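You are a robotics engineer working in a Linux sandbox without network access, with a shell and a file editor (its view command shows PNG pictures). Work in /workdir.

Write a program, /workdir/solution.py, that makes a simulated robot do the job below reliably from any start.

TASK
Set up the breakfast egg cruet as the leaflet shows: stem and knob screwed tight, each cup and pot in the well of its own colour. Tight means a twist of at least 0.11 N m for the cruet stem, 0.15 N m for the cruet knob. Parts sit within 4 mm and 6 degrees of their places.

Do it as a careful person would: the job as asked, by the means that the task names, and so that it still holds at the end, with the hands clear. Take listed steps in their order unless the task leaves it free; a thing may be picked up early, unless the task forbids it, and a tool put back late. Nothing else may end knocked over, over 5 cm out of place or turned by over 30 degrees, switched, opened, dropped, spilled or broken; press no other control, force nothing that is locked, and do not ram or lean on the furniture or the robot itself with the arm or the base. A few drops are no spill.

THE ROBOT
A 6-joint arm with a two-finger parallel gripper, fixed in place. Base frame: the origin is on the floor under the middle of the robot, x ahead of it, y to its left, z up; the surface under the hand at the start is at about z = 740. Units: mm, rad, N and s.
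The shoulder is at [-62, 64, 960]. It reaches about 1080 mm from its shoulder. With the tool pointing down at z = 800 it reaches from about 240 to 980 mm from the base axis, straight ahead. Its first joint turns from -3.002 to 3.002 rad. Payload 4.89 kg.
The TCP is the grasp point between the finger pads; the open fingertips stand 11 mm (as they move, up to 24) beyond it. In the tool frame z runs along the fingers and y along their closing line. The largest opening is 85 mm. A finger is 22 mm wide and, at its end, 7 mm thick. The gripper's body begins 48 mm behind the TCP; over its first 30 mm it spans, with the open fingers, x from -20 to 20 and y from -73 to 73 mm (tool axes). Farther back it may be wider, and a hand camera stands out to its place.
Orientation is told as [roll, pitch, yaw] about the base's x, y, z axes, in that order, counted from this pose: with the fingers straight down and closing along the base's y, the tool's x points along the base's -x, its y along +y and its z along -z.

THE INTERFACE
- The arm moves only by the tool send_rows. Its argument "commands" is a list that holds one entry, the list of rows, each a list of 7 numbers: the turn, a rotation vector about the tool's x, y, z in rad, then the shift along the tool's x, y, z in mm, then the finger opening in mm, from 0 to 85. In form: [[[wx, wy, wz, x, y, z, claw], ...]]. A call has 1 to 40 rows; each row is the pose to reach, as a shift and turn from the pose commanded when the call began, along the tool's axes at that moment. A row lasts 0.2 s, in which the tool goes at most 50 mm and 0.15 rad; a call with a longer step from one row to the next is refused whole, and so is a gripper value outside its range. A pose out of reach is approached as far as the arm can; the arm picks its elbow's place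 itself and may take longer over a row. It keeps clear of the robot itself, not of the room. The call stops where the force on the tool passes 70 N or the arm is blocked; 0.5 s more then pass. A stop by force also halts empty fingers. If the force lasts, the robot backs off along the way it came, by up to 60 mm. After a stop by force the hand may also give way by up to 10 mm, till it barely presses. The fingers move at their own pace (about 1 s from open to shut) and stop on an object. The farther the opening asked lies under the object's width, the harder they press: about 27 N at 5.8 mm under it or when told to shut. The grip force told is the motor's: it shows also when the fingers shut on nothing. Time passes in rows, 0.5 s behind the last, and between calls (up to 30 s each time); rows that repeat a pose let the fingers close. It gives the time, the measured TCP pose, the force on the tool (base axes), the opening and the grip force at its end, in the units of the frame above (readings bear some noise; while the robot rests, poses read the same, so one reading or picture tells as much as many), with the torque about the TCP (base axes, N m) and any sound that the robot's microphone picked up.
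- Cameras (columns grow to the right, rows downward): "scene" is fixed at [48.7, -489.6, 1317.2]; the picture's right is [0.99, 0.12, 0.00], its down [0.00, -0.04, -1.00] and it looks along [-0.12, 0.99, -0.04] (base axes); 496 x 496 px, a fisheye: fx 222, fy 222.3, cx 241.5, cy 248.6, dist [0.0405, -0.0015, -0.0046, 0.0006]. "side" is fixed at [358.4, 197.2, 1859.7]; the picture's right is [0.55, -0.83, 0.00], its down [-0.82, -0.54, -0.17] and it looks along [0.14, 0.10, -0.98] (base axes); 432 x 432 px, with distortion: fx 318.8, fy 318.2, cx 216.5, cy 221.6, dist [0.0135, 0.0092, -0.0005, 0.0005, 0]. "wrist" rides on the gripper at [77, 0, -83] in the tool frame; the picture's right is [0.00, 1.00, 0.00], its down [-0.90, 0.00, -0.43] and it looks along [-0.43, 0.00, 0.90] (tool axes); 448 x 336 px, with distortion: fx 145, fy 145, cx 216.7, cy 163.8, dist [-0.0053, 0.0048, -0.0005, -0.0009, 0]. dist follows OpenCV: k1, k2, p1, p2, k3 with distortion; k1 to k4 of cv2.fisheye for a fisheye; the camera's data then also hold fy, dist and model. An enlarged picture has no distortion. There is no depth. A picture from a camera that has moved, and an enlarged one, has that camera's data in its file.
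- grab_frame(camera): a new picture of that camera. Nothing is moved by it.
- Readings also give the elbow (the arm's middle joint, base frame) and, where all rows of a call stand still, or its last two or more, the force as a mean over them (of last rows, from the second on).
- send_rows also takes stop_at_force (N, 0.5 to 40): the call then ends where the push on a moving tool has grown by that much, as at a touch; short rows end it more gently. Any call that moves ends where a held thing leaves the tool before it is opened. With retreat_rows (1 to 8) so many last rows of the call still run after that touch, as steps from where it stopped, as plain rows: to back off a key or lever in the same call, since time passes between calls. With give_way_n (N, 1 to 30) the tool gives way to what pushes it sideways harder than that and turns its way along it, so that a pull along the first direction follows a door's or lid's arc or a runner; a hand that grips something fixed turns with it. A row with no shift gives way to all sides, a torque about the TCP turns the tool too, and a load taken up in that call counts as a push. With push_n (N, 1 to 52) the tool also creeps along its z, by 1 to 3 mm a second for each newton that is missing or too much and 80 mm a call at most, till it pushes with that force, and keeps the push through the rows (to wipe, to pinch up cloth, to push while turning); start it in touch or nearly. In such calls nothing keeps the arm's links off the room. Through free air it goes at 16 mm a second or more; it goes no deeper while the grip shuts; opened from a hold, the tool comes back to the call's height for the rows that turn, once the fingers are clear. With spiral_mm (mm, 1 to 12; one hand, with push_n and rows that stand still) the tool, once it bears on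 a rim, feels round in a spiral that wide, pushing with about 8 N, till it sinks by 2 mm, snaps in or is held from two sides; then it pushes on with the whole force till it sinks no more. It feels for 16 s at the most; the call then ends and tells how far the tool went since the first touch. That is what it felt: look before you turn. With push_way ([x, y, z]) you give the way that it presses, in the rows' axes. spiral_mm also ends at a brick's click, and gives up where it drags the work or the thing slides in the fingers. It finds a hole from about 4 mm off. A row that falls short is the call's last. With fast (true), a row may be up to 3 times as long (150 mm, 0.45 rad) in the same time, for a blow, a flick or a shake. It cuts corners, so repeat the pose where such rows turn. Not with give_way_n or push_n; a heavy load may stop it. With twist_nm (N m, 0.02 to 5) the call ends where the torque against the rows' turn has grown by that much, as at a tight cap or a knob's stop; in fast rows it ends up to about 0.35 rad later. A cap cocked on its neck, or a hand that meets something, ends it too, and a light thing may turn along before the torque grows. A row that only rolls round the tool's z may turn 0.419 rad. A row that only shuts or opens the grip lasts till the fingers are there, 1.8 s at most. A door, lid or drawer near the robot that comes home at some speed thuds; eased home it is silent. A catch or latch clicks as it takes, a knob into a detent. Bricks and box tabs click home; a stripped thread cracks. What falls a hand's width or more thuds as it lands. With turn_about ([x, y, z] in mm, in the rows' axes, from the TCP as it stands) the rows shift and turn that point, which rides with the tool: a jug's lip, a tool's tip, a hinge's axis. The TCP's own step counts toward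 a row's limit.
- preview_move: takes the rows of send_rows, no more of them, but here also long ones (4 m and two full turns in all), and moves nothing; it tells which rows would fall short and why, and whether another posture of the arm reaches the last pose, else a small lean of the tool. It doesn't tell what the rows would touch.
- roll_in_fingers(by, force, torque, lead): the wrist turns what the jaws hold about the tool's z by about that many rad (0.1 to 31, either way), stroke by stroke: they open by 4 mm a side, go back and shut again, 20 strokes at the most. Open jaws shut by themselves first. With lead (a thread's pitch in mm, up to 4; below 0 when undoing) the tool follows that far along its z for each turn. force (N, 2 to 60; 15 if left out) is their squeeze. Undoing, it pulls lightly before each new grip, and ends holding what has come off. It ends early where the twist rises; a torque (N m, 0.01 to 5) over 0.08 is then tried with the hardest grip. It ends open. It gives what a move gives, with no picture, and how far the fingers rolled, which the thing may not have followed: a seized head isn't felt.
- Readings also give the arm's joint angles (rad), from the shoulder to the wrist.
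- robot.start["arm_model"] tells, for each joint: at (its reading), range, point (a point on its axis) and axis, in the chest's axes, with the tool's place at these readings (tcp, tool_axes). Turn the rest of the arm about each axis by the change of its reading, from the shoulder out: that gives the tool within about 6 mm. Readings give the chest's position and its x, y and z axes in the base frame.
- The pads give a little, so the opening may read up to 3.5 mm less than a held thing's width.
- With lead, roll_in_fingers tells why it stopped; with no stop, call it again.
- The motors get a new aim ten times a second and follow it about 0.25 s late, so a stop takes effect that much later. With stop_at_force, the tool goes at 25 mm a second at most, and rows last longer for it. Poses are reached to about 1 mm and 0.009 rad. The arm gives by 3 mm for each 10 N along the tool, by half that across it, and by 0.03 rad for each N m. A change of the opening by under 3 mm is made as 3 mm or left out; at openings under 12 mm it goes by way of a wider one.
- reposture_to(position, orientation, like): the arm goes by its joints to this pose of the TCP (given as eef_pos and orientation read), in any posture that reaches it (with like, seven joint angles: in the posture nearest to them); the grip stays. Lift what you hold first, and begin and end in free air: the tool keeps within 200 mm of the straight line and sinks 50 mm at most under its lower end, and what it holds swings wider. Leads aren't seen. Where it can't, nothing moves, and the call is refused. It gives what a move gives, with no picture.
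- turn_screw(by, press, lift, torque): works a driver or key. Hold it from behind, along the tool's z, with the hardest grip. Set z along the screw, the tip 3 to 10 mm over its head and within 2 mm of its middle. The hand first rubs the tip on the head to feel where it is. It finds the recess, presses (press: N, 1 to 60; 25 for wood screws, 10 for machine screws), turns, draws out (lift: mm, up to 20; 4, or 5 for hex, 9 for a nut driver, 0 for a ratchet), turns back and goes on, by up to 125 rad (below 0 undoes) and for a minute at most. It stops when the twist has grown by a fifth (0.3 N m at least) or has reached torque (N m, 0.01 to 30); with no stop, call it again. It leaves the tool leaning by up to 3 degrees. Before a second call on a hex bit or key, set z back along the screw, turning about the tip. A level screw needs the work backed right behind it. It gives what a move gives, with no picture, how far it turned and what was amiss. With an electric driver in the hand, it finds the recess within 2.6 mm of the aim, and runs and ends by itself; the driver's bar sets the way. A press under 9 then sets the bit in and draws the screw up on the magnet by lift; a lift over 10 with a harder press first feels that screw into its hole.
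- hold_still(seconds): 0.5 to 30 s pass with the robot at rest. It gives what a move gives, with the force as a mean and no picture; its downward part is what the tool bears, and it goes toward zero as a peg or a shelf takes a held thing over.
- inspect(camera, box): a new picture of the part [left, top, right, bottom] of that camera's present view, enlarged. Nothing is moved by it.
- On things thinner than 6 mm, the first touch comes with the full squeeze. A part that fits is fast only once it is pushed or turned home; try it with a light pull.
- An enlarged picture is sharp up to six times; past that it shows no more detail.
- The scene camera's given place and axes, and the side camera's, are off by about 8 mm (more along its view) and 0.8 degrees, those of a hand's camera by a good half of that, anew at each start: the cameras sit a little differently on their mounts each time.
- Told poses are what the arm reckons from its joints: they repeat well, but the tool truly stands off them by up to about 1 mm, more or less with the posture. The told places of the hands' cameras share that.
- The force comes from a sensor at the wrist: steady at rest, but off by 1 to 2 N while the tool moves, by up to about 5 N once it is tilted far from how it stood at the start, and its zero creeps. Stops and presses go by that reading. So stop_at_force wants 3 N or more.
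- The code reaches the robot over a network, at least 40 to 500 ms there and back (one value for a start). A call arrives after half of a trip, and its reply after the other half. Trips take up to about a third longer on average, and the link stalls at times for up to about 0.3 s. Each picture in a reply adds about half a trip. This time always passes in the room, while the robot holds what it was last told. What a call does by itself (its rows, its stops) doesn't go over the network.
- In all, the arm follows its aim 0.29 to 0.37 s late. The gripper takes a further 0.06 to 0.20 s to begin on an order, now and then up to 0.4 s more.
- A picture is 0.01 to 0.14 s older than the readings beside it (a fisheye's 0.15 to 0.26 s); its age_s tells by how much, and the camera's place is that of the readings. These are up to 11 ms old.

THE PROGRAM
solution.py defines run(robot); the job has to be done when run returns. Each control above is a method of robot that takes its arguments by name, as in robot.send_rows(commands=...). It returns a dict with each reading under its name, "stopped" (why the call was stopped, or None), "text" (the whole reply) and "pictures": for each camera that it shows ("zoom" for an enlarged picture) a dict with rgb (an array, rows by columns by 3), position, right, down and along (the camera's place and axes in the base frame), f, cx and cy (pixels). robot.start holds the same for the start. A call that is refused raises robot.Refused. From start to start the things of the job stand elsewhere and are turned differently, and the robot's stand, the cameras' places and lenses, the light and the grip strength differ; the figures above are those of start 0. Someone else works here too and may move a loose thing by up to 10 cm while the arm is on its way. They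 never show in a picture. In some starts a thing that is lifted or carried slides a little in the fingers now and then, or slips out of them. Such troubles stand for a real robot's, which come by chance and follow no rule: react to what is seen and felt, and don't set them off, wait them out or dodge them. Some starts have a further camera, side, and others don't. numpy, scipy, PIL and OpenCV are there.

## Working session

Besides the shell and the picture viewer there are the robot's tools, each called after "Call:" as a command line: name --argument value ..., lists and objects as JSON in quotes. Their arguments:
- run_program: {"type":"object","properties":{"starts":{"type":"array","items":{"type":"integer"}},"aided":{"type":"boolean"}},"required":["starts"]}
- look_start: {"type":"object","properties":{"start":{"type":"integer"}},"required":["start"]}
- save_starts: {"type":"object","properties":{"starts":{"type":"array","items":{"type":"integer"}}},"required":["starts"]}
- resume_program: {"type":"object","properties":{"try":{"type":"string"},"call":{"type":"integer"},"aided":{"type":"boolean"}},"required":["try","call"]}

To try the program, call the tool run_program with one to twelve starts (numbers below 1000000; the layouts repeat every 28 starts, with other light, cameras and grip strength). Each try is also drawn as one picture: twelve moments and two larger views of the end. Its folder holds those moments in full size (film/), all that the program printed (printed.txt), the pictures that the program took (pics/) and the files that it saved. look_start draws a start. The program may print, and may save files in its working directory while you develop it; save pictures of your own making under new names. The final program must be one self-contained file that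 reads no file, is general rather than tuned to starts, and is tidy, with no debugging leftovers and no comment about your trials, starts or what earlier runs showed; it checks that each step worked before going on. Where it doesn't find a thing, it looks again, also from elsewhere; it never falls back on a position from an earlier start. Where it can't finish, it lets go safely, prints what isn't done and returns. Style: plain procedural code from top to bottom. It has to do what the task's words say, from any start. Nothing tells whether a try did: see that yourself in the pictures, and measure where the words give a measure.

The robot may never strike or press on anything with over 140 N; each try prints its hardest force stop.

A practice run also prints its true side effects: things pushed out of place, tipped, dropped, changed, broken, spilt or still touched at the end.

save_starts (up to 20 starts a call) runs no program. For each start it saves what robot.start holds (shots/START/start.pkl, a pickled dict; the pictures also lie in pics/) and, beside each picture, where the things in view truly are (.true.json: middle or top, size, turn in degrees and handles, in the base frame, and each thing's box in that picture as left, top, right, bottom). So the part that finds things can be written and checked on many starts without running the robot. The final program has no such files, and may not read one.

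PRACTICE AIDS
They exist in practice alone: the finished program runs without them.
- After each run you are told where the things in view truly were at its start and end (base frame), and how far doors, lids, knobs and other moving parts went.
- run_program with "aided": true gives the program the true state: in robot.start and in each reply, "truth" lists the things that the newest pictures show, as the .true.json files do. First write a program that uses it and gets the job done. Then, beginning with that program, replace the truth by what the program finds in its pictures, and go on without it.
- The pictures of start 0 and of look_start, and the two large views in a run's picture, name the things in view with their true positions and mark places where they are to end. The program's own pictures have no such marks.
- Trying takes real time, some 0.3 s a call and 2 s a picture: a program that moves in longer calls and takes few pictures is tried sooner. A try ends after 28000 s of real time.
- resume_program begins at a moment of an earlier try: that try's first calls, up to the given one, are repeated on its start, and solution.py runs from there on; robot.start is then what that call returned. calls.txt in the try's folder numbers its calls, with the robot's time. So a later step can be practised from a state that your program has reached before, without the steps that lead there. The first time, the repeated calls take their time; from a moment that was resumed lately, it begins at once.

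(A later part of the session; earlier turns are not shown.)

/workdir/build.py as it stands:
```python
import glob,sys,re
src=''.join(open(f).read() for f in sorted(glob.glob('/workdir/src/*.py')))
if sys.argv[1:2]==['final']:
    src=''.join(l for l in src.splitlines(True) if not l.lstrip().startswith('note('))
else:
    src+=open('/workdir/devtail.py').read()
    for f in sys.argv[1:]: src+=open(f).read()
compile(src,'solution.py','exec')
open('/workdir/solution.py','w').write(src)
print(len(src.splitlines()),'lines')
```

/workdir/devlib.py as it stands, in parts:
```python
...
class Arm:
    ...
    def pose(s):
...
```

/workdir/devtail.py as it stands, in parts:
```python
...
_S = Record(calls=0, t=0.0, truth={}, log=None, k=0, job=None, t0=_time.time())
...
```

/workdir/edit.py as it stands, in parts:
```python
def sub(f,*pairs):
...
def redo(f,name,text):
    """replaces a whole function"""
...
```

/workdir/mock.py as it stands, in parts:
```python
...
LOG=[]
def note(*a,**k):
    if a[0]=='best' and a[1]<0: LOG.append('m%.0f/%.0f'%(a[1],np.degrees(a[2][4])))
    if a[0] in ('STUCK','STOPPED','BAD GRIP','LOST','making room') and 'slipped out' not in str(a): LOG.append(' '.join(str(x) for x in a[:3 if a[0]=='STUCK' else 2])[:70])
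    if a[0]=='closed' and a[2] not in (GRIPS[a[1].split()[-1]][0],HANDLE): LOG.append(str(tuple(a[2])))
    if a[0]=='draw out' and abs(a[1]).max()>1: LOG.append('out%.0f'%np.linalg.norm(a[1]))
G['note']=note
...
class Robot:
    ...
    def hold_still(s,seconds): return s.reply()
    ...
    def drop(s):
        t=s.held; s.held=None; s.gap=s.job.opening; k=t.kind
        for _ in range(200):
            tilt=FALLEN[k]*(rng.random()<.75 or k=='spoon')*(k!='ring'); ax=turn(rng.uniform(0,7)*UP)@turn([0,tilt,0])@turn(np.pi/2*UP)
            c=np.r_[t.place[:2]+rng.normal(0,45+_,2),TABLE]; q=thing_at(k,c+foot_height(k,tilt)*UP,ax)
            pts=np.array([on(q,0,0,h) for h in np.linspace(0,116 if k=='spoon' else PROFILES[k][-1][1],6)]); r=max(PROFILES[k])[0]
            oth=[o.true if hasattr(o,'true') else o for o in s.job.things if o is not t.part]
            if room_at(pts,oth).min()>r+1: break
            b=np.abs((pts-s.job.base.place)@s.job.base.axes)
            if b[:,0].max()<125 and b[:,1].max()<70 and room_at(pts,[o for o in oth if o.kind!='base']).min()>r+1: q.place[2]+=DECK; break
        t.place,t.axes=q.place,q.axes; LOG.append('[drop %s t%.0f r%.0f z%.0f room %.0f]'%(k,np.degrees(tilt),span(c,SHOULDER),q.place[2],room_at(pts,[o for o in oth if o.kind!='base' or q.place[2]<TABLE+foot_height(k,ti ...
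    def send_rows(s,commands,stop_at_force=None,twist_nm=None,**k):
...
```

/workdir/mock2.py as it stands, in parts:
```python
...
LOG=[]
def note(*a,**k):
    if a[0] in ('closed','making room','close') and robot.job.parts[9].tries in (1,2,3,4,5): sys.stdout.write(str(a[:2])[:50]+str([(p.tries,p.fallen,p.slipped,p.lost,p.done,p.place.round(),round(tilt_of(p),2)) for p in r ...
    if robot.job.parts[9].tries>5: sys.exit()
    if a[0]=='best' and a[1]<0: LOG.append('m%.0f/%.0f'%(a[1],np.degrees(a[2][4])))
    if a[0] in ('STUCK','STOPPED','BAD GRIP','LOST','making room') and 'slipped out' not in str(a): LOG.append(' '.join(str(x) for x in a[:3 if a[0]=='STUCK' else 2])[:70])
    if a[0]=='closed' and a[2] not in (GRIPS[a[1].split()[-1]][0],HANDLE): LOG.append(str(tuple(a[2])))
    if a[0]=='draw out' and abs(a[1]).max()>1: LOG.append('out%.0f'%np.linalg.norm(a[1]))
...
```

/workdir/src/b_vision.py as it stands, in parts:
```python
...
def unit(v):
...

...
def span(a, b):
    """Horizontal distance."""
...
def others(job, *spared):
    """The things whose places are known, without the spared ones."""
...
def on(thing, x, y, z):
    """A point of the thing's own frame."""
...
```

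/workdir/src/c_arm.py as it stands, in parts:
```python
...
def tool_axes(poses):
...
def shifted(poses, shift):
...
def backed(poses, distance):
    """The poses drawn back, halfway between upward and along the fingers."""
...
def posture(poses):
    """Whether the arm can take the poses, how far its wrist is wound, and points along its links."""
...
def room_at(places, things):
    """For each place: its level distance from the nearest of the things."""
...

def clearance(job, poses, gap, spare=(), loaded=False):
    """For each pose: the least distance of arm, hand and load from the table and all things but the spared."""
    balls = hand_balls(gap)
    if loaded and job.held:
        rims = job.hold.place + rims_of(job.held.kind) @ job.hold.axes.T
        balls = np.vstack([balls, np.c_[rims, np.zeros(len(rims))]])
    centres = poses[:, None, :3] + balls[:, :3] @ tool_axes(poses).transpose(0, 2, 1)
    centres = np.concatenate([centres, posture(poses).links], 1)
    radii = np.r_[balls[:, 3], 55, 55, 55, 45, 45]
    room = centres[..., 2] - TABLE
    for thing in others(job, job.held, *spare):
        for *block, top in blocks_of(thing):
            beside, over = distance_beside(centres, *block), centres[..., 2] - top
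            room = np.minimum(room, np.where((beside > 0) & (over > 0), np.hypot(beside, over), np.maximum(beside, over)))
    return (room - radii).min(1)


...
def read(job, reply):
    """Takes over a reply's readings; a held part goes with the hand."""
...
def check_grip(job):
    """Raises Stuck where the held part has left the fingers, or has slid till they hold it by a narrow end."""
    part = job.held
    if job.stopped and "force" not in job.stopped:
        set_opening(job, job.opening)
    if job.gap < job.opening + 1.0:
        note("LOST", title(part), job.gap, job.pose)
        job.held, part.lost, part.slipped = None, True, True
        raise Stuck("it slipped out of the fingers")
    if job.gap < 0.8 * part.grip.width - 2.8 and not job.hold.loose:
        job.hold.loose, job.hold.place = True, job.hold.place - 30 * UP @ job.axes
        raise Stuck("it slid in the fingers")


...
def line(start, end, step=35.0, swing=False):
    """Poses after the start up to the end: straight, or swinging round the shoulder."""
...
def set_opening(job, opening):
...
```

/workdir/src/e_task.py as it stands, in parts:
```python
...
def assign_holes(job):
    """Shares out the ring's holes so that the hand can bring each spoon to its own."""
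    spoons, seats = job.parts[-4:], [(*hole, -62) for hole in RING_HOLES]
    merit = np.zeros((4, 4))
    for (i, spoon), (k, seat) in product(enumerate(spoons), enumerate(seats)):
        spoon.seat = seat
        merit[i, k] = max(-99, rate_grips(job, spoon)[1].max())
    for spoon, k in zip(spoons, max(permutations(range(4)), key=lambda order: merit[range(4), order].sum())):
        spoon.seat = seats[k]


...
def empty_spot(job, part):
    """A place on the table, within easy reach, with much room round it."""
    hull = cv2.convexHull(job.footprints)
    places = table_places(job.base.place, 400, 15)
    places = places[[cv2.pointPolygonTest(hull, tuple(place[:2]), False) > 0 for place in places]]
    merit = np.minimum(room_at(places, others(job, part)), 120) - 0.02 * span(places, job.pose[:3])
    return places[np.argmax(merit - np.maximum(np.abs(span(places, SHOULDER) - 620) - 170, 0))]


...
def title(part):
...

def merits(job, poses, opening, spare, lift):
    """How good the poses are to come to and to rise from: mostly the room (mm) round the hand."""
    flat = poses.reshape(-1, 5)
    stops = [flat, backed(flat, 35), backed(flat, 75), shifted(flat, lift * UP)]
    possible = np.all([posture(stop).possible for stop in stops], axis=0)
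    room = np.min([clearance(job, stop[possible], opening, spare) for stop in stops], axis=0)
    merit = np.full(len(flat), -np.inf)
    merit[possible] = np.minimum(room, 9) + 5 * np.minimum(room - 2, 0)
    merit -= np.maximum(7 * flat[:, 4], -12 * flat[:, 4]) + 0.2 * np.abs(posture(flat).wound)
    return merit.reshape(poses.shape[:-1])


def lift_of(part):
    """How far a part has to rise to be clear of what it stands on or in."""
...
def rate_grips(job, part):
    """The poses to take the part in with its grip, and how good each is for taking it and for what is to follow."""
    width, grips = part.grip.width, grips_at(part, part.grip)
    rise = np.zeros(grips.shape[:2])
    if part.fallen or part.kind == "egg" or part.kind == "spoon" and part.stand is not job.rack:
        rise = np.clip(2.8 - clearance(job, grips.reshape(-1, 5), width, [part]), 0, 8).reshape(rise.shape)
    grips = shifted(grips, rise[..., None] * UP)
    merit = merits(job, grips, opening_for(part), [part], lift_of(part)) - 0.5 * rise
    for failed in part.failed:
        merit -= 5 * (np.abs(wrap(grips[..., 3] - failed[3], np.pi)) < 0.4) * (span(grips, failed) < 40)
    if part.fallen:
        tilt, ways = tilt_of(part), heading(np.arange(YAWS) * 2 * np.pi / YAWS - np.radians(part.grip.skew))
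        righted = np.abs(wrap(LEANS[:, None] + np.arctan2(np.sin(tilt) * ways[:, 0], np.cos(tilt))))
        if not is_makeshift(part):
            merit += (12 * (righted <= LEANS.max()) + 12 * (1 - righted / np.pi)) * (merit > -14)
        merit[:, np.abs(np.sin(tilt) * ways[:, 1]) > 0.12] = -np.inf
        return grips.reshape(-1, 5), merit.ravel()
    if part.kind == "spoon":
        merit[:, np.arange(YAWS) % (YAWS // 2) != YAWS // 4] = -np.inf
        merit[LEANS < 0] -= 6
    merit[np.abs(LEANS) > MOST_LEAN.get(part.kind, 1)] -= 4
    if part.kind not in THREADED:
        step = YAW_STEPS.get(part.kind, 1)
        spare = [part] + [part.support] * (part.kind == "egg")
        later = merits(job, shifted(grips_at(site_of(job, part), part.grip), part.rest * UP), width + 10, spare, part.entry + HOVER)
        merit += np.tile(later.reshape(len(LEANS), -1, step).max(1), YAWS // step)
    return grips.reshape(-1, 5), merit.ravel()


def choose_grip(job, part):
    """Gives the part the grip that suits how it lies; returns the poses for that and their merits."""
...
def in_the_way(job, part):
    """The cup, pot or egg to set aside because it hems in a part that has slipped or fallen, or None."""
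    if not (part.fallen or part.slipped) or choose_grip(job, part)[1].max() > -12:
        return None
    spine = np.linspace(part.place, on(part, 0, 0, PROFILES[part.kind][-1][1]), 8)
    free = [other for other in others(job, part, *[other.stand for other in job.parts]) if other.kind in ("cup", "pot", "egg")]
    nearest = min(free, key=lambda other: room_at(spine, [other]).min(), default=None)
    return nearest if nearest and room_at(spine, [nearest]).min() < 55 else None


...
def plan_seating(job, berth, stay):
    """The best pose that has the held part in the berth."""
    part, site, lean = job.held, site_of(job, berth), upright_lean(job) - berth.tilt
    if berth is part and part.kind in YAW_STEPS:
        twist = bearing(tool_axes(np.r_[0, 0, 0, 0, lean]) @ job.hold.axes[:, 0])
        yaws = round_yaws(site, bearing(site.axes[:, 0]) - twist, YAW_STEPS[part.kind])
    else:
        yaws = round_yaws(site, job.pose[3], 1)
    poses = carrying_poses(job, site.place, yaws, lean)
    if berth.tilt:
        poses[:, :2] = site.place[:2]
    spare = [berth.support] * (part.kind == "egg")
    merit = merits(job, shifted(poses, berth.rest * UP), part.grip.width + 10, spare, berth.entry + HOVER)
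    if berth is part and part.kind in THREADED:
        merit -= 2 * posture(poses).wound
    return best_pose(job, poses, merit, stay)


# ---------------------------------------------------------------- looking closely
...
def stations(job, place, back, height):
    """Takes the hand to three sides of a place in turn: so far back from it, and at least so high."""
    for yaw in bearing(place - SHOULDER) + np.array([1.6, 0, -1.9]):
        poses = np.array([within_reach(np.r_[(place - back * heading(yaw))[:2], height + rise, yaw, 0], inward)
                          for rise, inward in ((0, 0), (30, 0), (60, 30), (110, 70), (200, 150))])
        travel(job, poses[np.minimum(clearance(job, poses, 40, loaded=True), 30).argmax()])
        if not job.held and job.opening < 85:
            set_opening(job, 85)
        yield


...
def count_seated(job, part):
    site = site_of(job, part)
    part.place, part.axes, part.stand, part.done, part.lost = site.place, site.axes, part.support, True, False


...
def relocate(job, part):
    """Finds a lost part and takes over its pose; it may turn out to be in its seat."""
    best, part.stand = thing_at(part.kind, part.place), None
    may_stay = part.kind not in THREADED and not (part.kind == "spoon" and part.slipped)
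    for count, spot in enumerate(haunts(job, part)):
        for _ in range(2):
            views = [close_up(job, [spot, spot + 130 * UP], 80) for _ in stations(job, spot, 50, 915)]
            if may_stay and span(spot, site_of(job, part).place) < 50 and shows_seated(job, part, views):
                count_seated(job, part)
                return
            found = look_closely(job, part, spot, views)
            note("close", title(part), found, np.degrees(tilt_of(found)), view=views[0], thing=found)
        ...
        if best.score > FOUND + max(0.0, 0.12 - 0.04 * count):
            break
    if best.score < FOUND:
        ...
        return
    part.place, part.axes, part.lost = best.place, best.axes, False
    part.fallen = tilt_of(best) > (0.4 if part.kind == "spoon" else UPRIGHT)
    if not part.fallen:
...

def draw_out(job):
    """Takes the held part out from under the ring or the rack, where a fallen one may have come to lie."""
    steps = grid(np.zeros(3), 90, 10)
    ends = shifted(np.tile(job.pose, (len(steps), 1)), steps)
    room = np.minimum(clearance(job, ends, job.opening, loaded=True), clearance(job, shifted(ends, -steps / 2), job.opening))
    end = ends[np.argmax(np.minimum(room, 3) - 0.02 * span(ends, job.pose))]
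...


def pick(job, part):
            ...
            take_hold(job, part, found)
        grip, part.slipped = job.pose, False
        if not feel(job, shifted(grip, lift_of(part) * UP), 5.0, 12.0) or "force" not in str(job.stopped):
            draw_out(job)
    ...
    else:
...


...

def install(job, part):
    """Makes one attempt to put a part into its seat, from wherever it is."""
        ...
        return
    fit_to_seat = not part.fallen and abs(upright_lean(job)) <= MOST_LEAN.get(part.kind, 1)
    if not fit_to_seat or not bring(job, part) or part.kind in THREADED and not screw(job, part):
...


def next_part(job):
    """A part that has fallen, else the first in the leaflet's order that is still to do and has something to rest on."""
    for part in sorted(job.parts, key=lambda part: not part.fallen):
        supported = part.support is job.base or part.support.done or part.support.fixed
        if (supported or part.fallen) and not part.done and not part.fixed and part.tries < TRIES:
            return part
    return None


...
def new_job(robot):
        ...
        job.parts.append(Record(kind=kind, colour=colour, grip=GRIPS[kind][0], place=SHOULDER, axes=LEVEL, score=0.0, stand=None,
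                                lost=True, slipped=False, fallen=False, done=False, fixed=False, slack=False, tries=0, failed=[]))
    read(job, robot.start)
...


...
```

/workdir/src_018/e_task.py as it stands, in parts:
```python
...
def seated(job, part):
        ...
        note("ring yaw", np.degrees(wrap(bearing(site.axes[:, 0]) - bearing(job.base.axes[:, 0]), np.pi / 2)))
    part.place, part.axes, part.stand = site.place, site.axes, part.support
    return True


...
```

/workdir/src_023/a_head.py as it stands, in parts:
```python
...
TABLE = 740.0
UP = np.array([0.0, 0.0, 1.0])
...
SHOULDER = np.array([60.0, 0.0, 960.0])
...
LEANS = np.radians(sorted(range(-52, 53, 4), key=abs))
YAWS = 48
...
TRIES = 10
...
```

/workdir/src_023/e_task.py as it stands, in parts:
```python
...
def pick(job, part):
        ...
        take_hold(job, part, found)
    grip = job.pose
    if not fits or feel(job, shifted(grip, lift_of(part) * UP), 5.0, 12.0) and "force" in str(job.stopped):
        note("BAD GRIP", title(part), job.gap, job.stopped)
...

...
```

```bash
cd /workdir && cat > /tmp/e7.py <<'EOF'
from edit import *
sub('e',("(12 * (righted <= LEANS.max()) + 12 * (1 - righted / np.pi)) * (merit > -14)","(18 * (righted <= LEANS.max()) + 12 * (1 - righted / np.pi)) * (merit > -15)"),
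('''        merit -= 2 * posture(poses).wound
''','''        merit -= 2 * posture(poses).wound
    if berth.tilt:  # A part that lies with its top towards the robot is the easiest to right.
        merit -= 5 * tool_axes(poses) @ job.hold.axes[:, 2] @ unit(site.place - SHOULDER)
'''))
EOF
python3 -c "import sys; sys.path.insert(0,'/workdir'); exec(open('/tmp/e7.py').read())"
python3 - <<'EOF'
s=open('/workdir/mock.py').read()
s=s.replace("if room_at(pts,oth).min()>r+1: break","if room_at(pts,oth).min()>r+1 and (_>60 or rng.random()<.3): break")
s=s.replace("room_at(pts,[o for o in oth if o.kind!='base']).min()>r+1: q.place","room_at(pts,[o for o in oth if o.kind not in('base','ring','knob') and not (o.kind=='spoon' and o.place[2]>780)]).min()>(4 if k=='spoon' else r): q.place")
s=s.replace("c=np.r_[t.place[:2]+rng.normal(0,45+_,2),TABLE]","c=np.r_[(t.place if rng.random()<.4 else s.job.base.place)[:2]+rng.normal(0,45+_,2),TABLE]")
open('/workdir/mock.py','w').write(s)
EOF
export OMP_NUM_THREADS=1 OPENBLAS_NUM_THREADS=1; (timeout 570 python3 mock.py 0.015 5 9 11 13 > v/o0.txt 2>&1 & timeout 570 python3 mock.py 0.015 10 12 14 16 > v/o1.txt 2>&1; wait); cat v/o0.txt v/o1.txt | cut -c1-1500
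```

```text
5 [drop stem t0 r612 z758 room 134] [drop ring t0 r558 z758 room 0] [drop knob t90 r820 z753 room 29] m-7/-50 m-7/-50 [drop cup t0 r577 z758 room -28] making room yellow cup making room yellow cup making room yellow cup [drop cup t0 r661 z758 room -19] out36 making room yellow cup making room yellow cup making room yellow cup making room yellow cup making room yellow cup making room yellow cup making room yellow cup making room yellow cup making room yellow cup making room yellow cup making room yellow cup [drop cup t75 r646 z774 room -8] (23, 55, 90) out10 m-2/-51 m-2/-51 [drop egg t96 r634 z782 room 6] (27, 52, 60) [drop egg t0 r652 z758 room -21] making room red cup making room red cup [drop cup t75 r633 z774 room -20] making room yellow cup making room egg m-51/-8 STUCK red cup the hand has no room there making room egg m-51/-8 STUCK red cup the hand has no room there making room egg m-51/-8 STUCK red cup the hand has no room there making room egg m-51/-8 STUCK red cup the hand has no room there making room egg m-51/-8 STUCK red cup the hand has no room there making room egg m-51/-8 STUCK red cup the hand has no room there making room egg m-51/-8 STUCK red cup the hand has no room there making room red cup m-61/52 STUCK egg the hand has no room there making room red cup m-61/52 STUCK egg the hand has no room there making room red cup m-61/52 STUCK egg the hand has no room there making room red cup m-61/52 STUCK egg the hand has no room there making room red cup m-61/52 ST
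9 [drop stem t0 r522 z758 room 133] [drop knob t90 r536 z771 room 41] [drop cup t0 r564 z758 room -2] out10 [drop egg t0 r495 z758 room 13] [drop spoon t87 r758 z743 room 13] m-2/-51 m-2/-51 [drop spoon t87 r699 z743 room 34] m-2/-51 m-2/-51 Not done: knob. tries [3, 1, 16, 3, 1, 1, 1, 1, 1, 1, 3, 1, 1, 1, 4, 1, 5] rows 5448 136s
10 [drop ring t0 r804 z758 room 19] [drop knob t90 r587 z753 room 28] m-7/-50 m-7/-50 [drop pot t0 r649 z740 room 61] [drop egg t0 r874 z740 room 4] nolow egg [drop egg t96 r843 z764 room 3] m-1/-48 m-1/-48 [drop spoon t87 r759 z743 room 26] (100, 22, 0) [drop spoon t87 r692 z761 room -3] making room egg making room red cup making room egg making room yellow cup making room black pot m-2/16 m-2/16 (10, 7, 0) out10 m-2/-51 m-2/-51 [drop egg t96 r668 z764 room 133] m-1/-48 m-1/-48 The cruet is set up. tries [2, 2, 4, 2, 2, 1, 1, 1, 4, 3, 1, 5, 6, 5, 11, 1, 1] rows 6288 173s
12 [drop stem t92 r588 z772 room 99] m-2/-52 m-2/-52 [drop knob t90 r666 z771 room 23] m-7/-50 m-7/-50 [drop cup t75 r539 z774 room -23] m-76/48 STUCK red cup the hand has no room there m-76/48 STUCK red cup the hand has no room there m-76/48 STUCK red cup the hand has no room there m-76/48 STUCK red cup the hand has no room there m-76/48 STUCK red cup the hand has no room there m-76/48 STUCK red cup the hand has no room there m-76/48 STUCK red cup the hand has no room there [drop cup t0 r599 z758 room 1] out10 m-32/52 STUCK green cup the hand has no room there m-32/52 STUCK green cup the hand has no room there m-32/52 STUCK green cup the hand has no room there m-32/52 STUCK green cup the hand has no room there m-32/52 STUCK green cup the hand has no room there m-32/52 STUCK green cup the hand has no room there m-32/52 STUCK green cup the hand has no room there m-32/52 STUCK green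 cup the hand has no room there [drop pot t0 r461 z758 room 45] [drop pot t90 r674 z774 room -6] (12, 32, 0) out10 [drop spoon t87 r632 z743 room 29] m-2/-51 m-2/-51 [drop spoon t87 r616 z761 room -7] making room egg [drop egg t96 r603 z764 room 10] making room yellow cup making room black pot m-11/-32 m-11/-32 (100, 22, 0) out10 m-1/-48 m-1/-48 Not done: red cup, green cup, egg, egg. tries [4, 1, 5, 16, 4, 16, 1, 3, 6, 1, 0, 4, 0, 4, 8, 1, 1] rows 5727 205s
```

```bash
cd /workdir && cat > /tmp/e8.py <<'EOF'
from edit import *
sub('c',('''def clearance(job, poses, gap, spare=(), loaded=False):
    """For each pose: the least distance of arm, hand and load from the table and all things but the spared."""
''','''def clearance(job, poses, gap, spare=(), loaded=False, under=False):
    """For each pose: the least distance of arm, hand and load from the table and all things but the spared.

    The room under the ring counts as free only where that is asked for.
    """
'''),
('''            room = np.minimum(room, np.where(''','''            if under and thing.kind == "ring":
                over = np.maximum(over, thing.place[2] - centres[..., 2])
            room = np.minimum(room, np.where('''),
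("part.lost, part.slipped = None, True, True","part.lost, part.astray = None, True, True"))
sub('e',('''def merits(job, poses, opening, spare, lift):''','''def merits(job, poses, opening, spare, lift, under=False):'''),
('''    stops = [flat, backed(flat, 35), backed(flat, 75), shifted(flat, lift * UP)]''','''    stops = [backed(flat, 75), backed(flat, 35), flat, shifted(flat, lift * UP)]'''),
('''clearance(job, stop[possible], opening, spare) for stop in stops]''','''clearance(job, stop[possible], opening, spare, under=under and k > 0) for k, stop in enumerate(stops)]'''),
('''    if part.fallen or part.kind == "egg" or part.kind == "spoon" and part.stand is not job.rack:
        rise = np.clip(2.8 - clearance(job, grips.reshape(-1, 5), width, [part]), 0, 8).reshape(rise.shape)''',
'''    if part.fallen or part.kind == "egg" or part.kind == "spoon" and part.stand is not job.rack:
        rise = np.clip(2.8 - clearance(job, grips.reshape(-1, 5), width, [part], under=True), 0, 8).reshape(rise.shape)'''),
("[part], lift_of(part)) - 0.5 * rise","[part], lift_of(part), part.astray) - 0.5 * rise"),
('''hems in a part that has slipped or fallen, or None."""
    if not (part.fallen or part.slipped) or''','''hems in a part that has gone astray, or None."""
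    if not part.astray or'''),
("part.kind == \"spoon\" and part.slipped)","part.kind == \"spoon\" and part.astray)"),
("    part.place, part.axes, part.lost = best.place, best.axes, False\n","    part.place, part.axes, part.lost, part.astray = best.place, best.axes, False, True\n"),
("        grip, part.slipped = job.pose, False\n","        grip = job.pose\n"),
("            draw_out(job)\n            return True","            draw_out(job)\n            part.astray = False\n            return True"),
("lost=True, slipped=False,","lost=True, astray=False,"),
('''clearance(job, shifted(ends, -steps / 2), job.opening))''','''
                      clearance(job, shifted(ends, -steps / 2), job.opening, loaded=True, under=True))'''),
("loaded=True), \n","loaded=True),\n"),
('''    fit_to_seat = not part.fallen and abs(''','''    fit_to_seat = is_supported(job, part) and not part.fallen and abs('''),
('''    part.place, part.axes, part.stand, part.done, part.lost = site.place, site.axes, part.support, True, False''',
'''    part.place, part.axes, part.stand = site.place, site.axes, part.support
    part.done, part.lost, part.astray, part.fallen = True, False, False, False'''),
('''def install(job, part):''','''def is_supported(job, part):
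    return part.support is job.base or part.support.done or part.support.fixed


def install(job, part):'''))
redo('e','next_part','''
def next_part(job):
    """A part that has gone astray, else the first in the leaflet's order that is to do and has something to rest on."""
    for part in sorted(job.parts, key=lambda part: not part.astray):
        if (part.astray or is_supported(job, part)) and not part.done and not part.fixed and part.tries < TRIES:
            return part
    return None
''')
EOF
python3 -c "import sys; sys.path.insert(0,'/workdir'); exec(open('/tmp/e8.py').read())"
python3 - <<'EOF'
s=open('/workdir/mock.py').read()
s=s.replace("    if a[0]=='draw out'","    if a[0]=='closed' and a[1]=='knob' and 'V' in __import__('os').environ: LOG.append(str(robot.job.pose.round(2))+str(robot.job.parts[2].axes[:,2].round(2)))\n    if a[0]=='draw out'")
open('/workdir/mock.py','w').write(s)
EOF
export OMP_NUM_THREADS=1 OPENBLAS_NUM_THREADS=1; (V=1 timeout 570 python3 mock.py 0.015 9 5 > v/o0.txt 2>&1 & timeout 570 python3 mock.py 0.015 12 14  > v/o1.txt 2>&1; wait); cat v/o0.txt v/o1.txt | sed 's/  */ /g' | cut -c1-1100
```

```text
9 [drop stem t0 r522 z758 room 133] [802.89 177.54 771.93 -0. 0. ][0. 0. 1.] [drop knob t90 r536 z771 room 41] [373.3 431.26 789.93 -0.81 0. ][ 0.69 -0.72 0. ] [145.26 513.26 772.8 1.42 0. ][-0.15 -0.99 0. ] [145.26 513.26 772.8 1.42 0. ][-0.15 -0.99 0. ] [145.26 513.26 772.8 1.42 0. ][-0.15 -0.99 0. ] [145.26 513.26 772.8 1.42 0. ][-0.15 -0.99 0. ] [145.26 513.26 772.8 1.42 0. ][-0.15 -0.99 0. ] [145.26 513.26 772.8 1.42 0. ][-0.15 -0.99 0. ] [145.26 513.26 772.8 1.42 0. ][-0.15 -0.99 0. ] [145.26 513.26 772.8 1.42 0. ][-0.15 -0.99 0. ] [145.26 513.26 772.8 1.42 0. ][-0.15 -0.99 0. ] [145.26 513.26 772.8 1.42 0. ][-0.15 -0.99 0. ] [145.26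 513.26 772.8 1.42 0. ][-0.15 -0.99 0. ] [145.26 513.26 772.8 1.42 0. ][-0.15 -0.99 0. ] [145.26 513.26 772.8 1.42 0. ][-0.15 -0.99 0. ] [drop cup t0 r564 z758 room -2] out10 [drop egg t0 r495 z758 room 13] [drop spoon t87 r758 z743 room 13] m-2/-51 m-2/-51 [drop spoon t87 r699 z743 room 34] m-2/-51 m-2/-51 Not done: knob. tries [3, 1, 16, 3, 1, 1, 1, 1, 1, 1, 3, 1, 1, 1, 4, 1, 5] rows 5448 140s
5 [drop stem t0 r612 z758 room 134] [drop ring t0 r558 z758 room 0] [ 761.77 -479.7 771.93 -0.79 0. ][0. 0. 1.] [drop knob t90 r820 z753 room 29] [ 768.27 -413.66 771.93 -2.1 0. ][0.5 0.86 0. ] [578.3 93.87 768.38 0.13 0.7 ][-0.99 -0.13 0. ] m-7/-50 m-7/-50 [590.37 95.41 771.93 -0.13 -0. ][0. 0. 1.] [drop cup t0 r577 z758 room -28] out32 [drop pot t90 r645 z756 room 14] m-1/-50 m-1/-50 [drop egg t96 r508 z764 room 13] m-1/-48 m-1/-48 [drop egg t0 r472 z740 room 28] [drop spoon t87 r795 z743 room 7] (100, 22, 0) m-2/-51 m-2/-51 The cruet is set up. tries [3, 3, 5, 1, 1, 3, 1, 1, 5, 1, 1, 5, 3, 1, 1, 5, 1] rows 5067 134s
12 [drop stem t92 r588 z772 room 99] m-2/-52 m-2/-52 [drop knob t90 r666 z771 room 23] m-7/-50 m-7/-50 [drop cup t75 r539 z774 room -23] (23, 55, 90) out28 m-2/-51 nolow cup m-2/-51 [drop cup t0 r599 z758 room 1] out10 [drop pot t0 r575 z758 room -5] out10 [drop egg t0 r662 z740 room 28] nolow egg [drop egg t0 r824 z740 room 31] [drop spoon t87 r640 z743 room 11] m-2/-51 m-2/-51 The cruet is set up. tries [4, 1, 5, 5, 3, 1, 1, 3, 1, 3, 1, 1, 3, 5, 1, 1, 1] rows 4830 118s
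14 nolow knob [drop knob t90 r730 z771 room -2] (15, 30, 90) out10 m-12/50 m-12/50 [drop cup t75 r662 z756 room 30] [drop cup t75 r660 z774 room -27] (23, 55, 90) out30 m-2/-51 m-2/-51 nolow pot [drop egg t0 r729 z758 room -6] making room green cup out14 nolow spoon [drop spoon t87 r669 z761 room -18] making room egg making room green cup making room egg making room blue cup [drop cup t75 r662 z756 room 58] m-2/-51 m-2/-51 making room egg making room red cup [drop cup t0 r674 z758 room 12] making room red cup making room white pot m-16/52 m-16/52 (10, 7, 0) out40 [drop egg t96 r536 z764 room 59] m-1/-48 m-1/-48 m-inf/0 STUCK spoon the hand has no room there m-inf/0 STUCK spoon the hand has no room there nolow spoon [drop spoon t87 r760 z743 room 19] (10, 7, 0) m-2/-51 m-2/-51 nolow spoon nolow spoon [drop spoon t87 r607 z743 room 24] m-2/-51 nolow spoon m-2/-51 nolow spoon Not done: spoon. tries [1, 1, 4, 3, 4, 7, 3, 2, 1, 2, 6, 1, 5, 16, 6, 4, 1] rows 7764 214s
```

```bash
cd /workdir && cat > /tmp/e9.py <<'EOF'
from edit import *
sub('e',('''    """A place on the table, within easy reach, with much room round it."""''','''    """A new place on the table for a part, within easy reach and with much room round it."""'''),
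('''    merit = np.minimum(room_at(places, others(job, part)), 120) - 0.02 * span(places, job.pose[:3])
    return places[np.argmax(merit - np.maximum(np.abs(span(places, SHOULDER) - 620) - 170, 0))]''',
'''    merit = np.minimum(room_at(places, others(job, part)), 120) - 0.02 * span(places, job.pose[:3])
    merit -= 30 * (span(places, job.pose[:3]) < 70) + 0.5 * np.maximum(np.abs(span(places, SHOULDER) - 680) - 110, 0)
    return places[merit.argmax()]'''))
EOF
python3 -c "import sys; sys.path.insert(0,'/workdir'); exec(open('/tmp/e9.py').read())"
python3 - <<'EOF'
s=open('/workdir/mock.py').read()
s=s.replace("    if a[0]=='draw out'","    if a[0]=='STUCK' and 'no room' in str(a): LOG.append(str([(p.kind,p.place.round(),p.axes[:,2].round(2),bool(p.fallen),p is robot.job.held) for p in robot.job.parts if p.astray or p is robot.job.held]))\n    if a[0]=='draw out'")
open('/workdir/mock.py','w').write(s)
EOF
export OMP_NUM_THREADS=1 OPENBLAS_NUM_THREADS=1; (timeout 570 python3 mock.py 0.015 9 15 17 > v/o0.txt 2>&1 & timeout 570 python3 mock.py 0.015 14 16 18 > v/o1.txt 2>&1; wait); cat v/o0.txt v/o1.txt | sed 's/  */ /g; s/m-[0-9]*\/-[45][0-9] //g; s/making room/MR/g' | cut -c1-1100
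```

```text
9 [drop stem t0 r522 z758 room 133] [drop knob t90 r536 z771 room 41] [drop cup t0 r564 z758 room -2] out10 [drop egg t0 r679 z740 room 52] [drop spoon t87 r743 z743 room 19] [drop spoon t87 r699 z743 room 34] The cruet is set up. tries [3, 1, 5, 3, 1, 1, 1, 1, 1, 3, 1, 1, 1, 1, 4, 1, 5] rows 4211 104s
15 [drop cup t0 r532 z758 room 1] [drop cup t0 r724 z740 room 26] [drop pot t0 r534 z758 room -19] out32 [drop pot t0 r630 z740 room 6] [drop spoon t87 r470 z743 room 3] MR egg [drop egg t0 r509 z758 room -16] MR egg [drop egg t96 r505 z764 room 24] MR green cup out28 MR egg MR yellow cup [drop cup t0 r538 z758 room 3] MR yellow cup m-45/0 STUCK spoon the hand has no room there [('spoon', array([473., 225., 743.]), array([-0.78, 0.62, 0.05]), True, False)] m-45/0 STUCK spoon the hand has no room there [('spoon', array([473., 225., 743.]), array([-0.78, 0.62, 0.05]), True, False)] m-45/0 STUCK spoon the hand has no room there [('spoon', array([473., 225., 743.]), array([-0.78, 0.62, 0.05]), True, False)] m-45/0 STUCK spoon the hand has no room there [('spoon', array([473., 225., 743.]), array([-0.78, 0.62, 0.05]), True, False)] m-45/0 STUCK spoon the hand has no room there [('spoon', array([473., 225., 743.]), array([-0.78, 0.62, 0.05]), True, False)] BAD GRIP green cup [drop spoon t87 r562 z743 room 12] Not done: spoon. tries [1, 1, 1, 1, 3, 5, 3, 3, 3, 1, 3, 5, 1, 16, 4, 1, 1] rows 
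17 [drop stem t92 r553 z772 room 80] [drop knob t90 r527 z771 room -25] m-1/40 m-1/40 (15, 30, 90) out28 [drop cup t75 r727 z756 room 25] [drop cup t75 r633 z774 room -9] (23, 55, 90) out10 nolow pot [drop egg t96 r788 z764 room 36] [drop egg t0 r801 z740 room 62] nolow spoon [drop spoon t87 r533 z761 room -9] MR egg MR red cup MR egg MR yellow cup MR black pot (100, 22, 0) out10 nolow spoon The cruet is set up. tries [4, 1, 5, 5, 6, 1, 1, 1, 2, 1, 5, 4, 2, 11, 1, 1, 1] rows 6605 175s
14 nolow knob [drop knob t90 r730 z771 room -2] (15, 30, 90) out10 m-18/50 m-18/50 [drop cup t75 r662 z756 room 30] [drop cup t75 r660 z774 room -27] (23, 55, 90) out30 nolow pot [drop egg t0 r729 z758 room -6] MR green cup out14 nolow spoon [drop spoon t87 r669 z761 room -18] MR egg MR green cup MR egg MR blue cup [drop cup t75 r654 z756 room 44] MR egg MR red cup [drop cup t0 r674 z758 room 12] MR red cup MR white pot m-16/52 m-16/52 (10, 7, 0) out40 [drop egg t96 r539 z764 room 49] m-inf/0 STUCK spoon the hand has no room there [('spoon', array([461., 815., 754.]), array([0., 0., 1.]), False, False)] m-inf/0 STUCK spoon the hand has no room there [('spoon', array([461., 815., 754.]), array([0., 0., 1.]), False, False)] nolow spoon [drop spoon t87 r760 z743 room 19] (10, 7, 0) nolow spoon nolow spoon [drop spoon t87 r607 z743 room 24] nolow spoon nolow spoon Not done: spoon. tries [1, 1, 4, 3, 4, 7, 3, 2, 1, 2, 6, 1, 6, 16, 6, 4, 1] rows 7910 234s
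16 nolow ring [drop ring t0 r489 z758 room 39] [drop cup t75 r568 z774 room -24] (23, 55, 90) out28 [drop cup t75 r653 z756 room 8] [drop cup t0 r566 z758 room -29] out36 nolow pot [drop egg t0 r644 z740 room 8] [drop egg t0 r681 z740 room 18] [drop spoon t87 r674 z761 room -11] MR black pot MR egg MR yellow cup MR egg m-4/4 m-4/4 (10, 7, 0) out36 The cruet is set up. tries [1, 3, 1, 5, 6, 3, 1, 1, 2, 1, 3, 4, 2, 9, 1, 1, 1] rows 5432 140s
18 [drop stem t0 r653 z758 room 94] nolow ring [drop ring t0 r542 z758 room 51] [drop cup t75 r628 z756 room 16] [drop cup t75 r697 z774 room -17] (23, 55, 90) out10 [drop pot t90 r668 z756 room 154] [drop egg t0 r748 z740 room 18] nolow spoon m-0/32 nolow spoon m-0/32 nolow spoon nolow spoon The cruet is set up. tries [3, 3, 1, 4, 5, 1, 1, 1, 4, 1, 1, 3, 1, 1, 1, 1, 1] rows 4008 85s
```

```bash
cd /workdir && cat > /tmp/e10.py <<'EOF'
from edit import *
sub('e',('''        merit += np.tile(later.reshape(len(LEANS), -1, step).max(1), YAWS // step)
''','''        if part.kind == "spoon":  # It can also be hung back, turned, and taken afresh.
            later = np.maximum(later, -18)
        merit += np.tile(later.reshape(len(LEANS), -1, step).max(1), YAWS // step)
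'''),
('''    if berth.tilt:  # A part''','''    if berth.support is job.rack:
        merit += 5 * tool_axes(poses) @ job.hold.axes[:, 0] @ job.rack.axes[:, 0]
    if berth.tilt:  # A part'''),
("merit[i, k] = max(-99, rate_grips(job, spoon)[1].max())","merit[i, k] = max(-99, choose_grip(job, spoon)[1].max())"))
EOF
python3 -c "import sys; sys.path.insert(0,'/workdir'); exec(open('/tmp/e10.py').read())"
cat > dev_inject.py <<'EOF'


# drops made by opening the fingers, to test the recovery
_follow, _plan, _DROPS = follow, {}, 6


def follow(job, poses, **options):
    if _time.process_time() > 2400:
        raise RuntimeError("dev time cap")
    part = job.held
    if part and not part.fallen and abs(job.gap - part.grip.width) < 3:
        if not _plan:
            rng = _S.rng = np.random.default_rng(int(abs(job.base.place[0]) * 100))
            for k in rng.permutation(17)[:_DROPS]:
                _plan[k] = rng.choice(["lift", "travel", "lower"], p=[0.1, 0.7, 0.2] if k < 13 else [0.3, 0.5, 0.2])
            note("plan", str({int(k): str(v) for k, v in _plan.items()}))
        k = job.parts.index(part)
        phase = {12.0: "lift", 4.0: "lower", None: "travel"}.get(options.get("stop_at_force"))
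        if phase and _plan.get(k) == phase and (phase != "travel" or len(poses) > 8 and len(poses) != 45):
            _plan[k] = None
            n = int({"lift": _S.rng.uniform(0.5, 1), "travel": _S.rng.uniform(0.05, 0.98), "lower": _S.rng.uniform(0, 0.3)}[phase] * len(poses))
            if n > 10:
                _follow(job, poses[:n - 10], **options)
            batch = np.array(poses[max(0, n - 10):n + (3 if phase == "travel" else 1)])
            rows = np.c_[Rotation.from_matrix(job.axes.T @ tool_axes(batch)).as_rotvec(), (batch[:, :3] - job.pose[:3]) @ job.axes, np.full(len(batch), job.opening)]
            if phase == "travel":
                rows[-3:, 6] = part.grip.width + 14.0
            read(job, job.robot.send_rows(commands=[rows.tolist()], **options))
            opening = job.opening
            job.held = None
            set_opening(job, part.grip.width + 10)
            if phase != "travel":
                _follow(job, line(job.pose, shifted(job.pose, 45 * UP), 10.0))
            read(job, job.robot.hold_still(seconds=1.0))
            set_opening(job, opening)
            note("INJECTED", phase, title(part), part.place, job.gap)
            job.held, job.stopped = part, None
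            check_grip(job)
            return False
    return _follow(job, poses, **options)
EOF
export OMP_NUM_THREADS=1 OPENBLAS_NUM_THREADS=1; (timeout 570 python3 mock.py 0.015 14 19 20 > v/o0.txt 2>&1 & timeout 570 python3 mock.py 0 5 6 7 8 9 10 11 12 13 > v/o1.txt 2>&1; wait); cat v/o0.txt v/o1.txt | sed 's/  */ /g; s/m-[0-9]*\/-[45][0-9] //g; s/making room/MR/g; s/tries \[\(1, \)*1\]//' | cut -c1-800; grep "end;" runs/023*/log.txt | cut -c1-100
```

```text
14 nolow knob [drop knob t90 r730 z771 room -2] (15, 30, 90) out10 m-18/50 m-18/50 [drop cup t75 r662 z756 room 30] [drop cup t75 r660 z774 room -27] (23, 55, 90) out30 nolow pot [drop egg t0 r729 z758 room -6] MR green cup out14 nolow spoon [drop spoon t87 r669 z761 room -18] MR egg MR green cup MR egg MR blue cup [drop cup t75 r654 z756 room 44] MR egg MR red cup [drop cup t0 r674 z758 room 12] MR red cup MR white pot m-16/52 m-16/52 (10, 7, 0) out40 [drop egg t96 r539 z764 room 49] m-0/-8 m-0/-8 m-1/-8 nolow spoon m-1/-8 nolow spoon [drop spoon t87 r760 z743 room 19] (10, 7, 0) nolow spoon [drop spoon t87 r607 z743 room 24] nolow spoon nolow spoon The cruet is set up. tries [1, 1, 4, 3, 4, 7, 3, 2, 1, 2, 6, 1, 6, 13, 6, 4, 1] rows 7936 233s
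19 [drop ring t0 r555 z758 room 25] [drop cup t75 r643 z774 room -28] (23, 55, 90) out30 [drop cup t0 r602 z740 room 14] [drop egg t0 r693 z740 room 9] [drop egg t0 r683 z758 room -16] MR red cup MR egg MR yellow cup out20 [drop spoon t87 r695 z743 room 35] [drop spoon t87 r899 z743 room 52] nolow spoon [drop spoon t87 r834 z743 room 29] The cruet is set up. tries [2, 3, 1, 6, 2, 1, 3, 1, 1, 1, 3, 2, 7, 5, 5, 5, 1] rows 5964 155s
20 [drop stem t0 r610 z758 room 128] nolow knob [drop cup t0 r572 z758 room -21] m-1/44 m-1/44 out28 [drop cup t75 r768 z756 room 28] [drop pot t90 r502 z774 room -0] MR blue cup m-10/0 m-10/0 [drop egg t0 r718 z740 room 11] [drop egg t0 r563 z758 room -11] MR egg MR blue cup out20 The cruet is set up. tries [3, 1, 2, 1, 3, 1, 6, 5, 1, 2, 1, 3, 5, 1, 1, 1, 1] rows 4391 103s
5 The cruet is set up.  rows 2158 49s
6 nolow cup The cruet is set up.  rows 2130 50s
7 The cruet is set up. tries [1, 1, 2, 1, 1, 1, 1, 1, 1, 1, 1, 1, 1, 1, 1, 1, 1] rows 2190 54s
8 nolow cup nolow spoon nolow spoon nolow spoon The cruet is set up. tries [1, 2, 1, 1, 1, 1, 1, 1, 1, 1, 1, 1, 1, 1, 1, 1, 1] rows 2202 49s
9 The cruet is set up.  rows 2158 54s
10 nolow egg The cruet is set up. tries [2, 2, 1, 1, 1, 1, 1, 1, 1, 1, 1, 1, 1, 1, 1, 1, 1] rows 2332 52s
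11 The cruet is set up. tries [1, 1, 2, 1, 1, 1, 1, 1, 1, 1, 1, 1, 1, 1, 1, 1, 1] rows 2193 46s
12 nolow egg The cruet is set up.  rows 2053 54s
13 m-1/-0 m-1/-0 nolow spoon The cruet is set up.  rows 2183 49s
runs/023_start102/log.txt:c509 t1225 end; real seconds 3440.51 cpu 116.71 
runs/023_start103/log.txt:c481 t1300 end; real seconds 3596.40 cpu 111.59 
runs/023_start108/log.txt:c584 t1503 end; real seconds 4141.31 cpu 135.79 
runs/023_start109/log.txt:c483 t1277 end; real seconds 3716.18 cpu 112.41 
runs/023_start110/log.txt:c496 t1258 end; real seconds 3517.05 cpu 116.26 
runs/023_start111/log.txt:c488 t1130 end; real seconds 3289.92 cpu 104.71 
runs/023_start84/log.txt:c541 t1260 end; real seconds 3530.68 cpu 143.72 
runs/023_start88/log.txt:c475 t1203 end; real seconds 3477.60 cpu 110.58 
runs/023_start94/log.txt:c550 t1194 end; real seconds 3285.95 cpu 139.25 
runs/023_start96/log.txt:c539 t1484 end; real seconds 4058.09 cpu 129.45 
runs/023_start97/log.txt:c461 t1110 end; real seconds 3238.38 cpu 101.77 
runs/023_start99/log.txt:c530 t1329 end; real seconds 3817.67 cpu 127.39 
```

```bash
cd /workdir; export OMP_NUM_THREADS=1 OPENBLAS_NUM_THREADS=1; sed "s/^def note(\*a,\*\*k):/def note(*a,**k):\n    if a[0]=='closed' and a[1] in ('stem','ring','knob'): LOG.append('%s lean %.0f r %.0f;'%(a[1],np.degrees(robot.job.pose[4]),span(robot.job.pose[:3],SHOULDER)))/" mock.py > mock2.py; (timeout 300 python3 mock2.py 0 7 8 > v/o0.txt 2>&1 & timeout 300 python3 mock2.py 0 10 11 > v/o1.txt 2>&1; wait); cat v/o0.txt v/o1.txt | cut -c1-300; python3 build.py dev_inject.py; python3 -m pyflakes solution.py 2>&1 | head
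```

```text
7 stem lean 0 r 750; ring lean 0 r 833; knob lean 4 r 911; knob lean -0 r 734; The cruet is set up. tries [1, 1, 2, 1, 1, 1, 1, 1, 1, 1, 1, 1, 1, 1, 1, 1, 1] rows 2190 57s
8 stem lean 0 r 828; ring lean 40 r 1037; ring lean 0 r 616; knob lean -0 r 886; nolow cup nolow spoon nolow spoon nolow spoon The cruet is set up. tries [1, 2, 1, 1, 1, 1, 1, 1, 1, 1, 1, 1, 1, 1, 1, 1, 1] rows 2202 49s
10 stem lean 8 r 921; stem lean -0 r 676; ring lean 48 r 1054; ring lean 0 r 676; knob lean -0 r 641; nolow egg The cruet is set up. tries [2, 2, 1, 1, 1, 1, 1, 1, 1, 1, 1, 1, 1, 1, 1, 1, 1] rows 2332 52s
11 stem lean -0 r 700; ring lean 0 r 881; knob lean 16 r 967; knob lean 0 r 744; The cruet is set up. tries [1, 1, 2, 1, 1, 1, 1, 1, 1, 1, 1, 1, 1, 1, 1, 1, 1] rows 2193 49s
1879 lines
python3.13: No module named pyflakes
```

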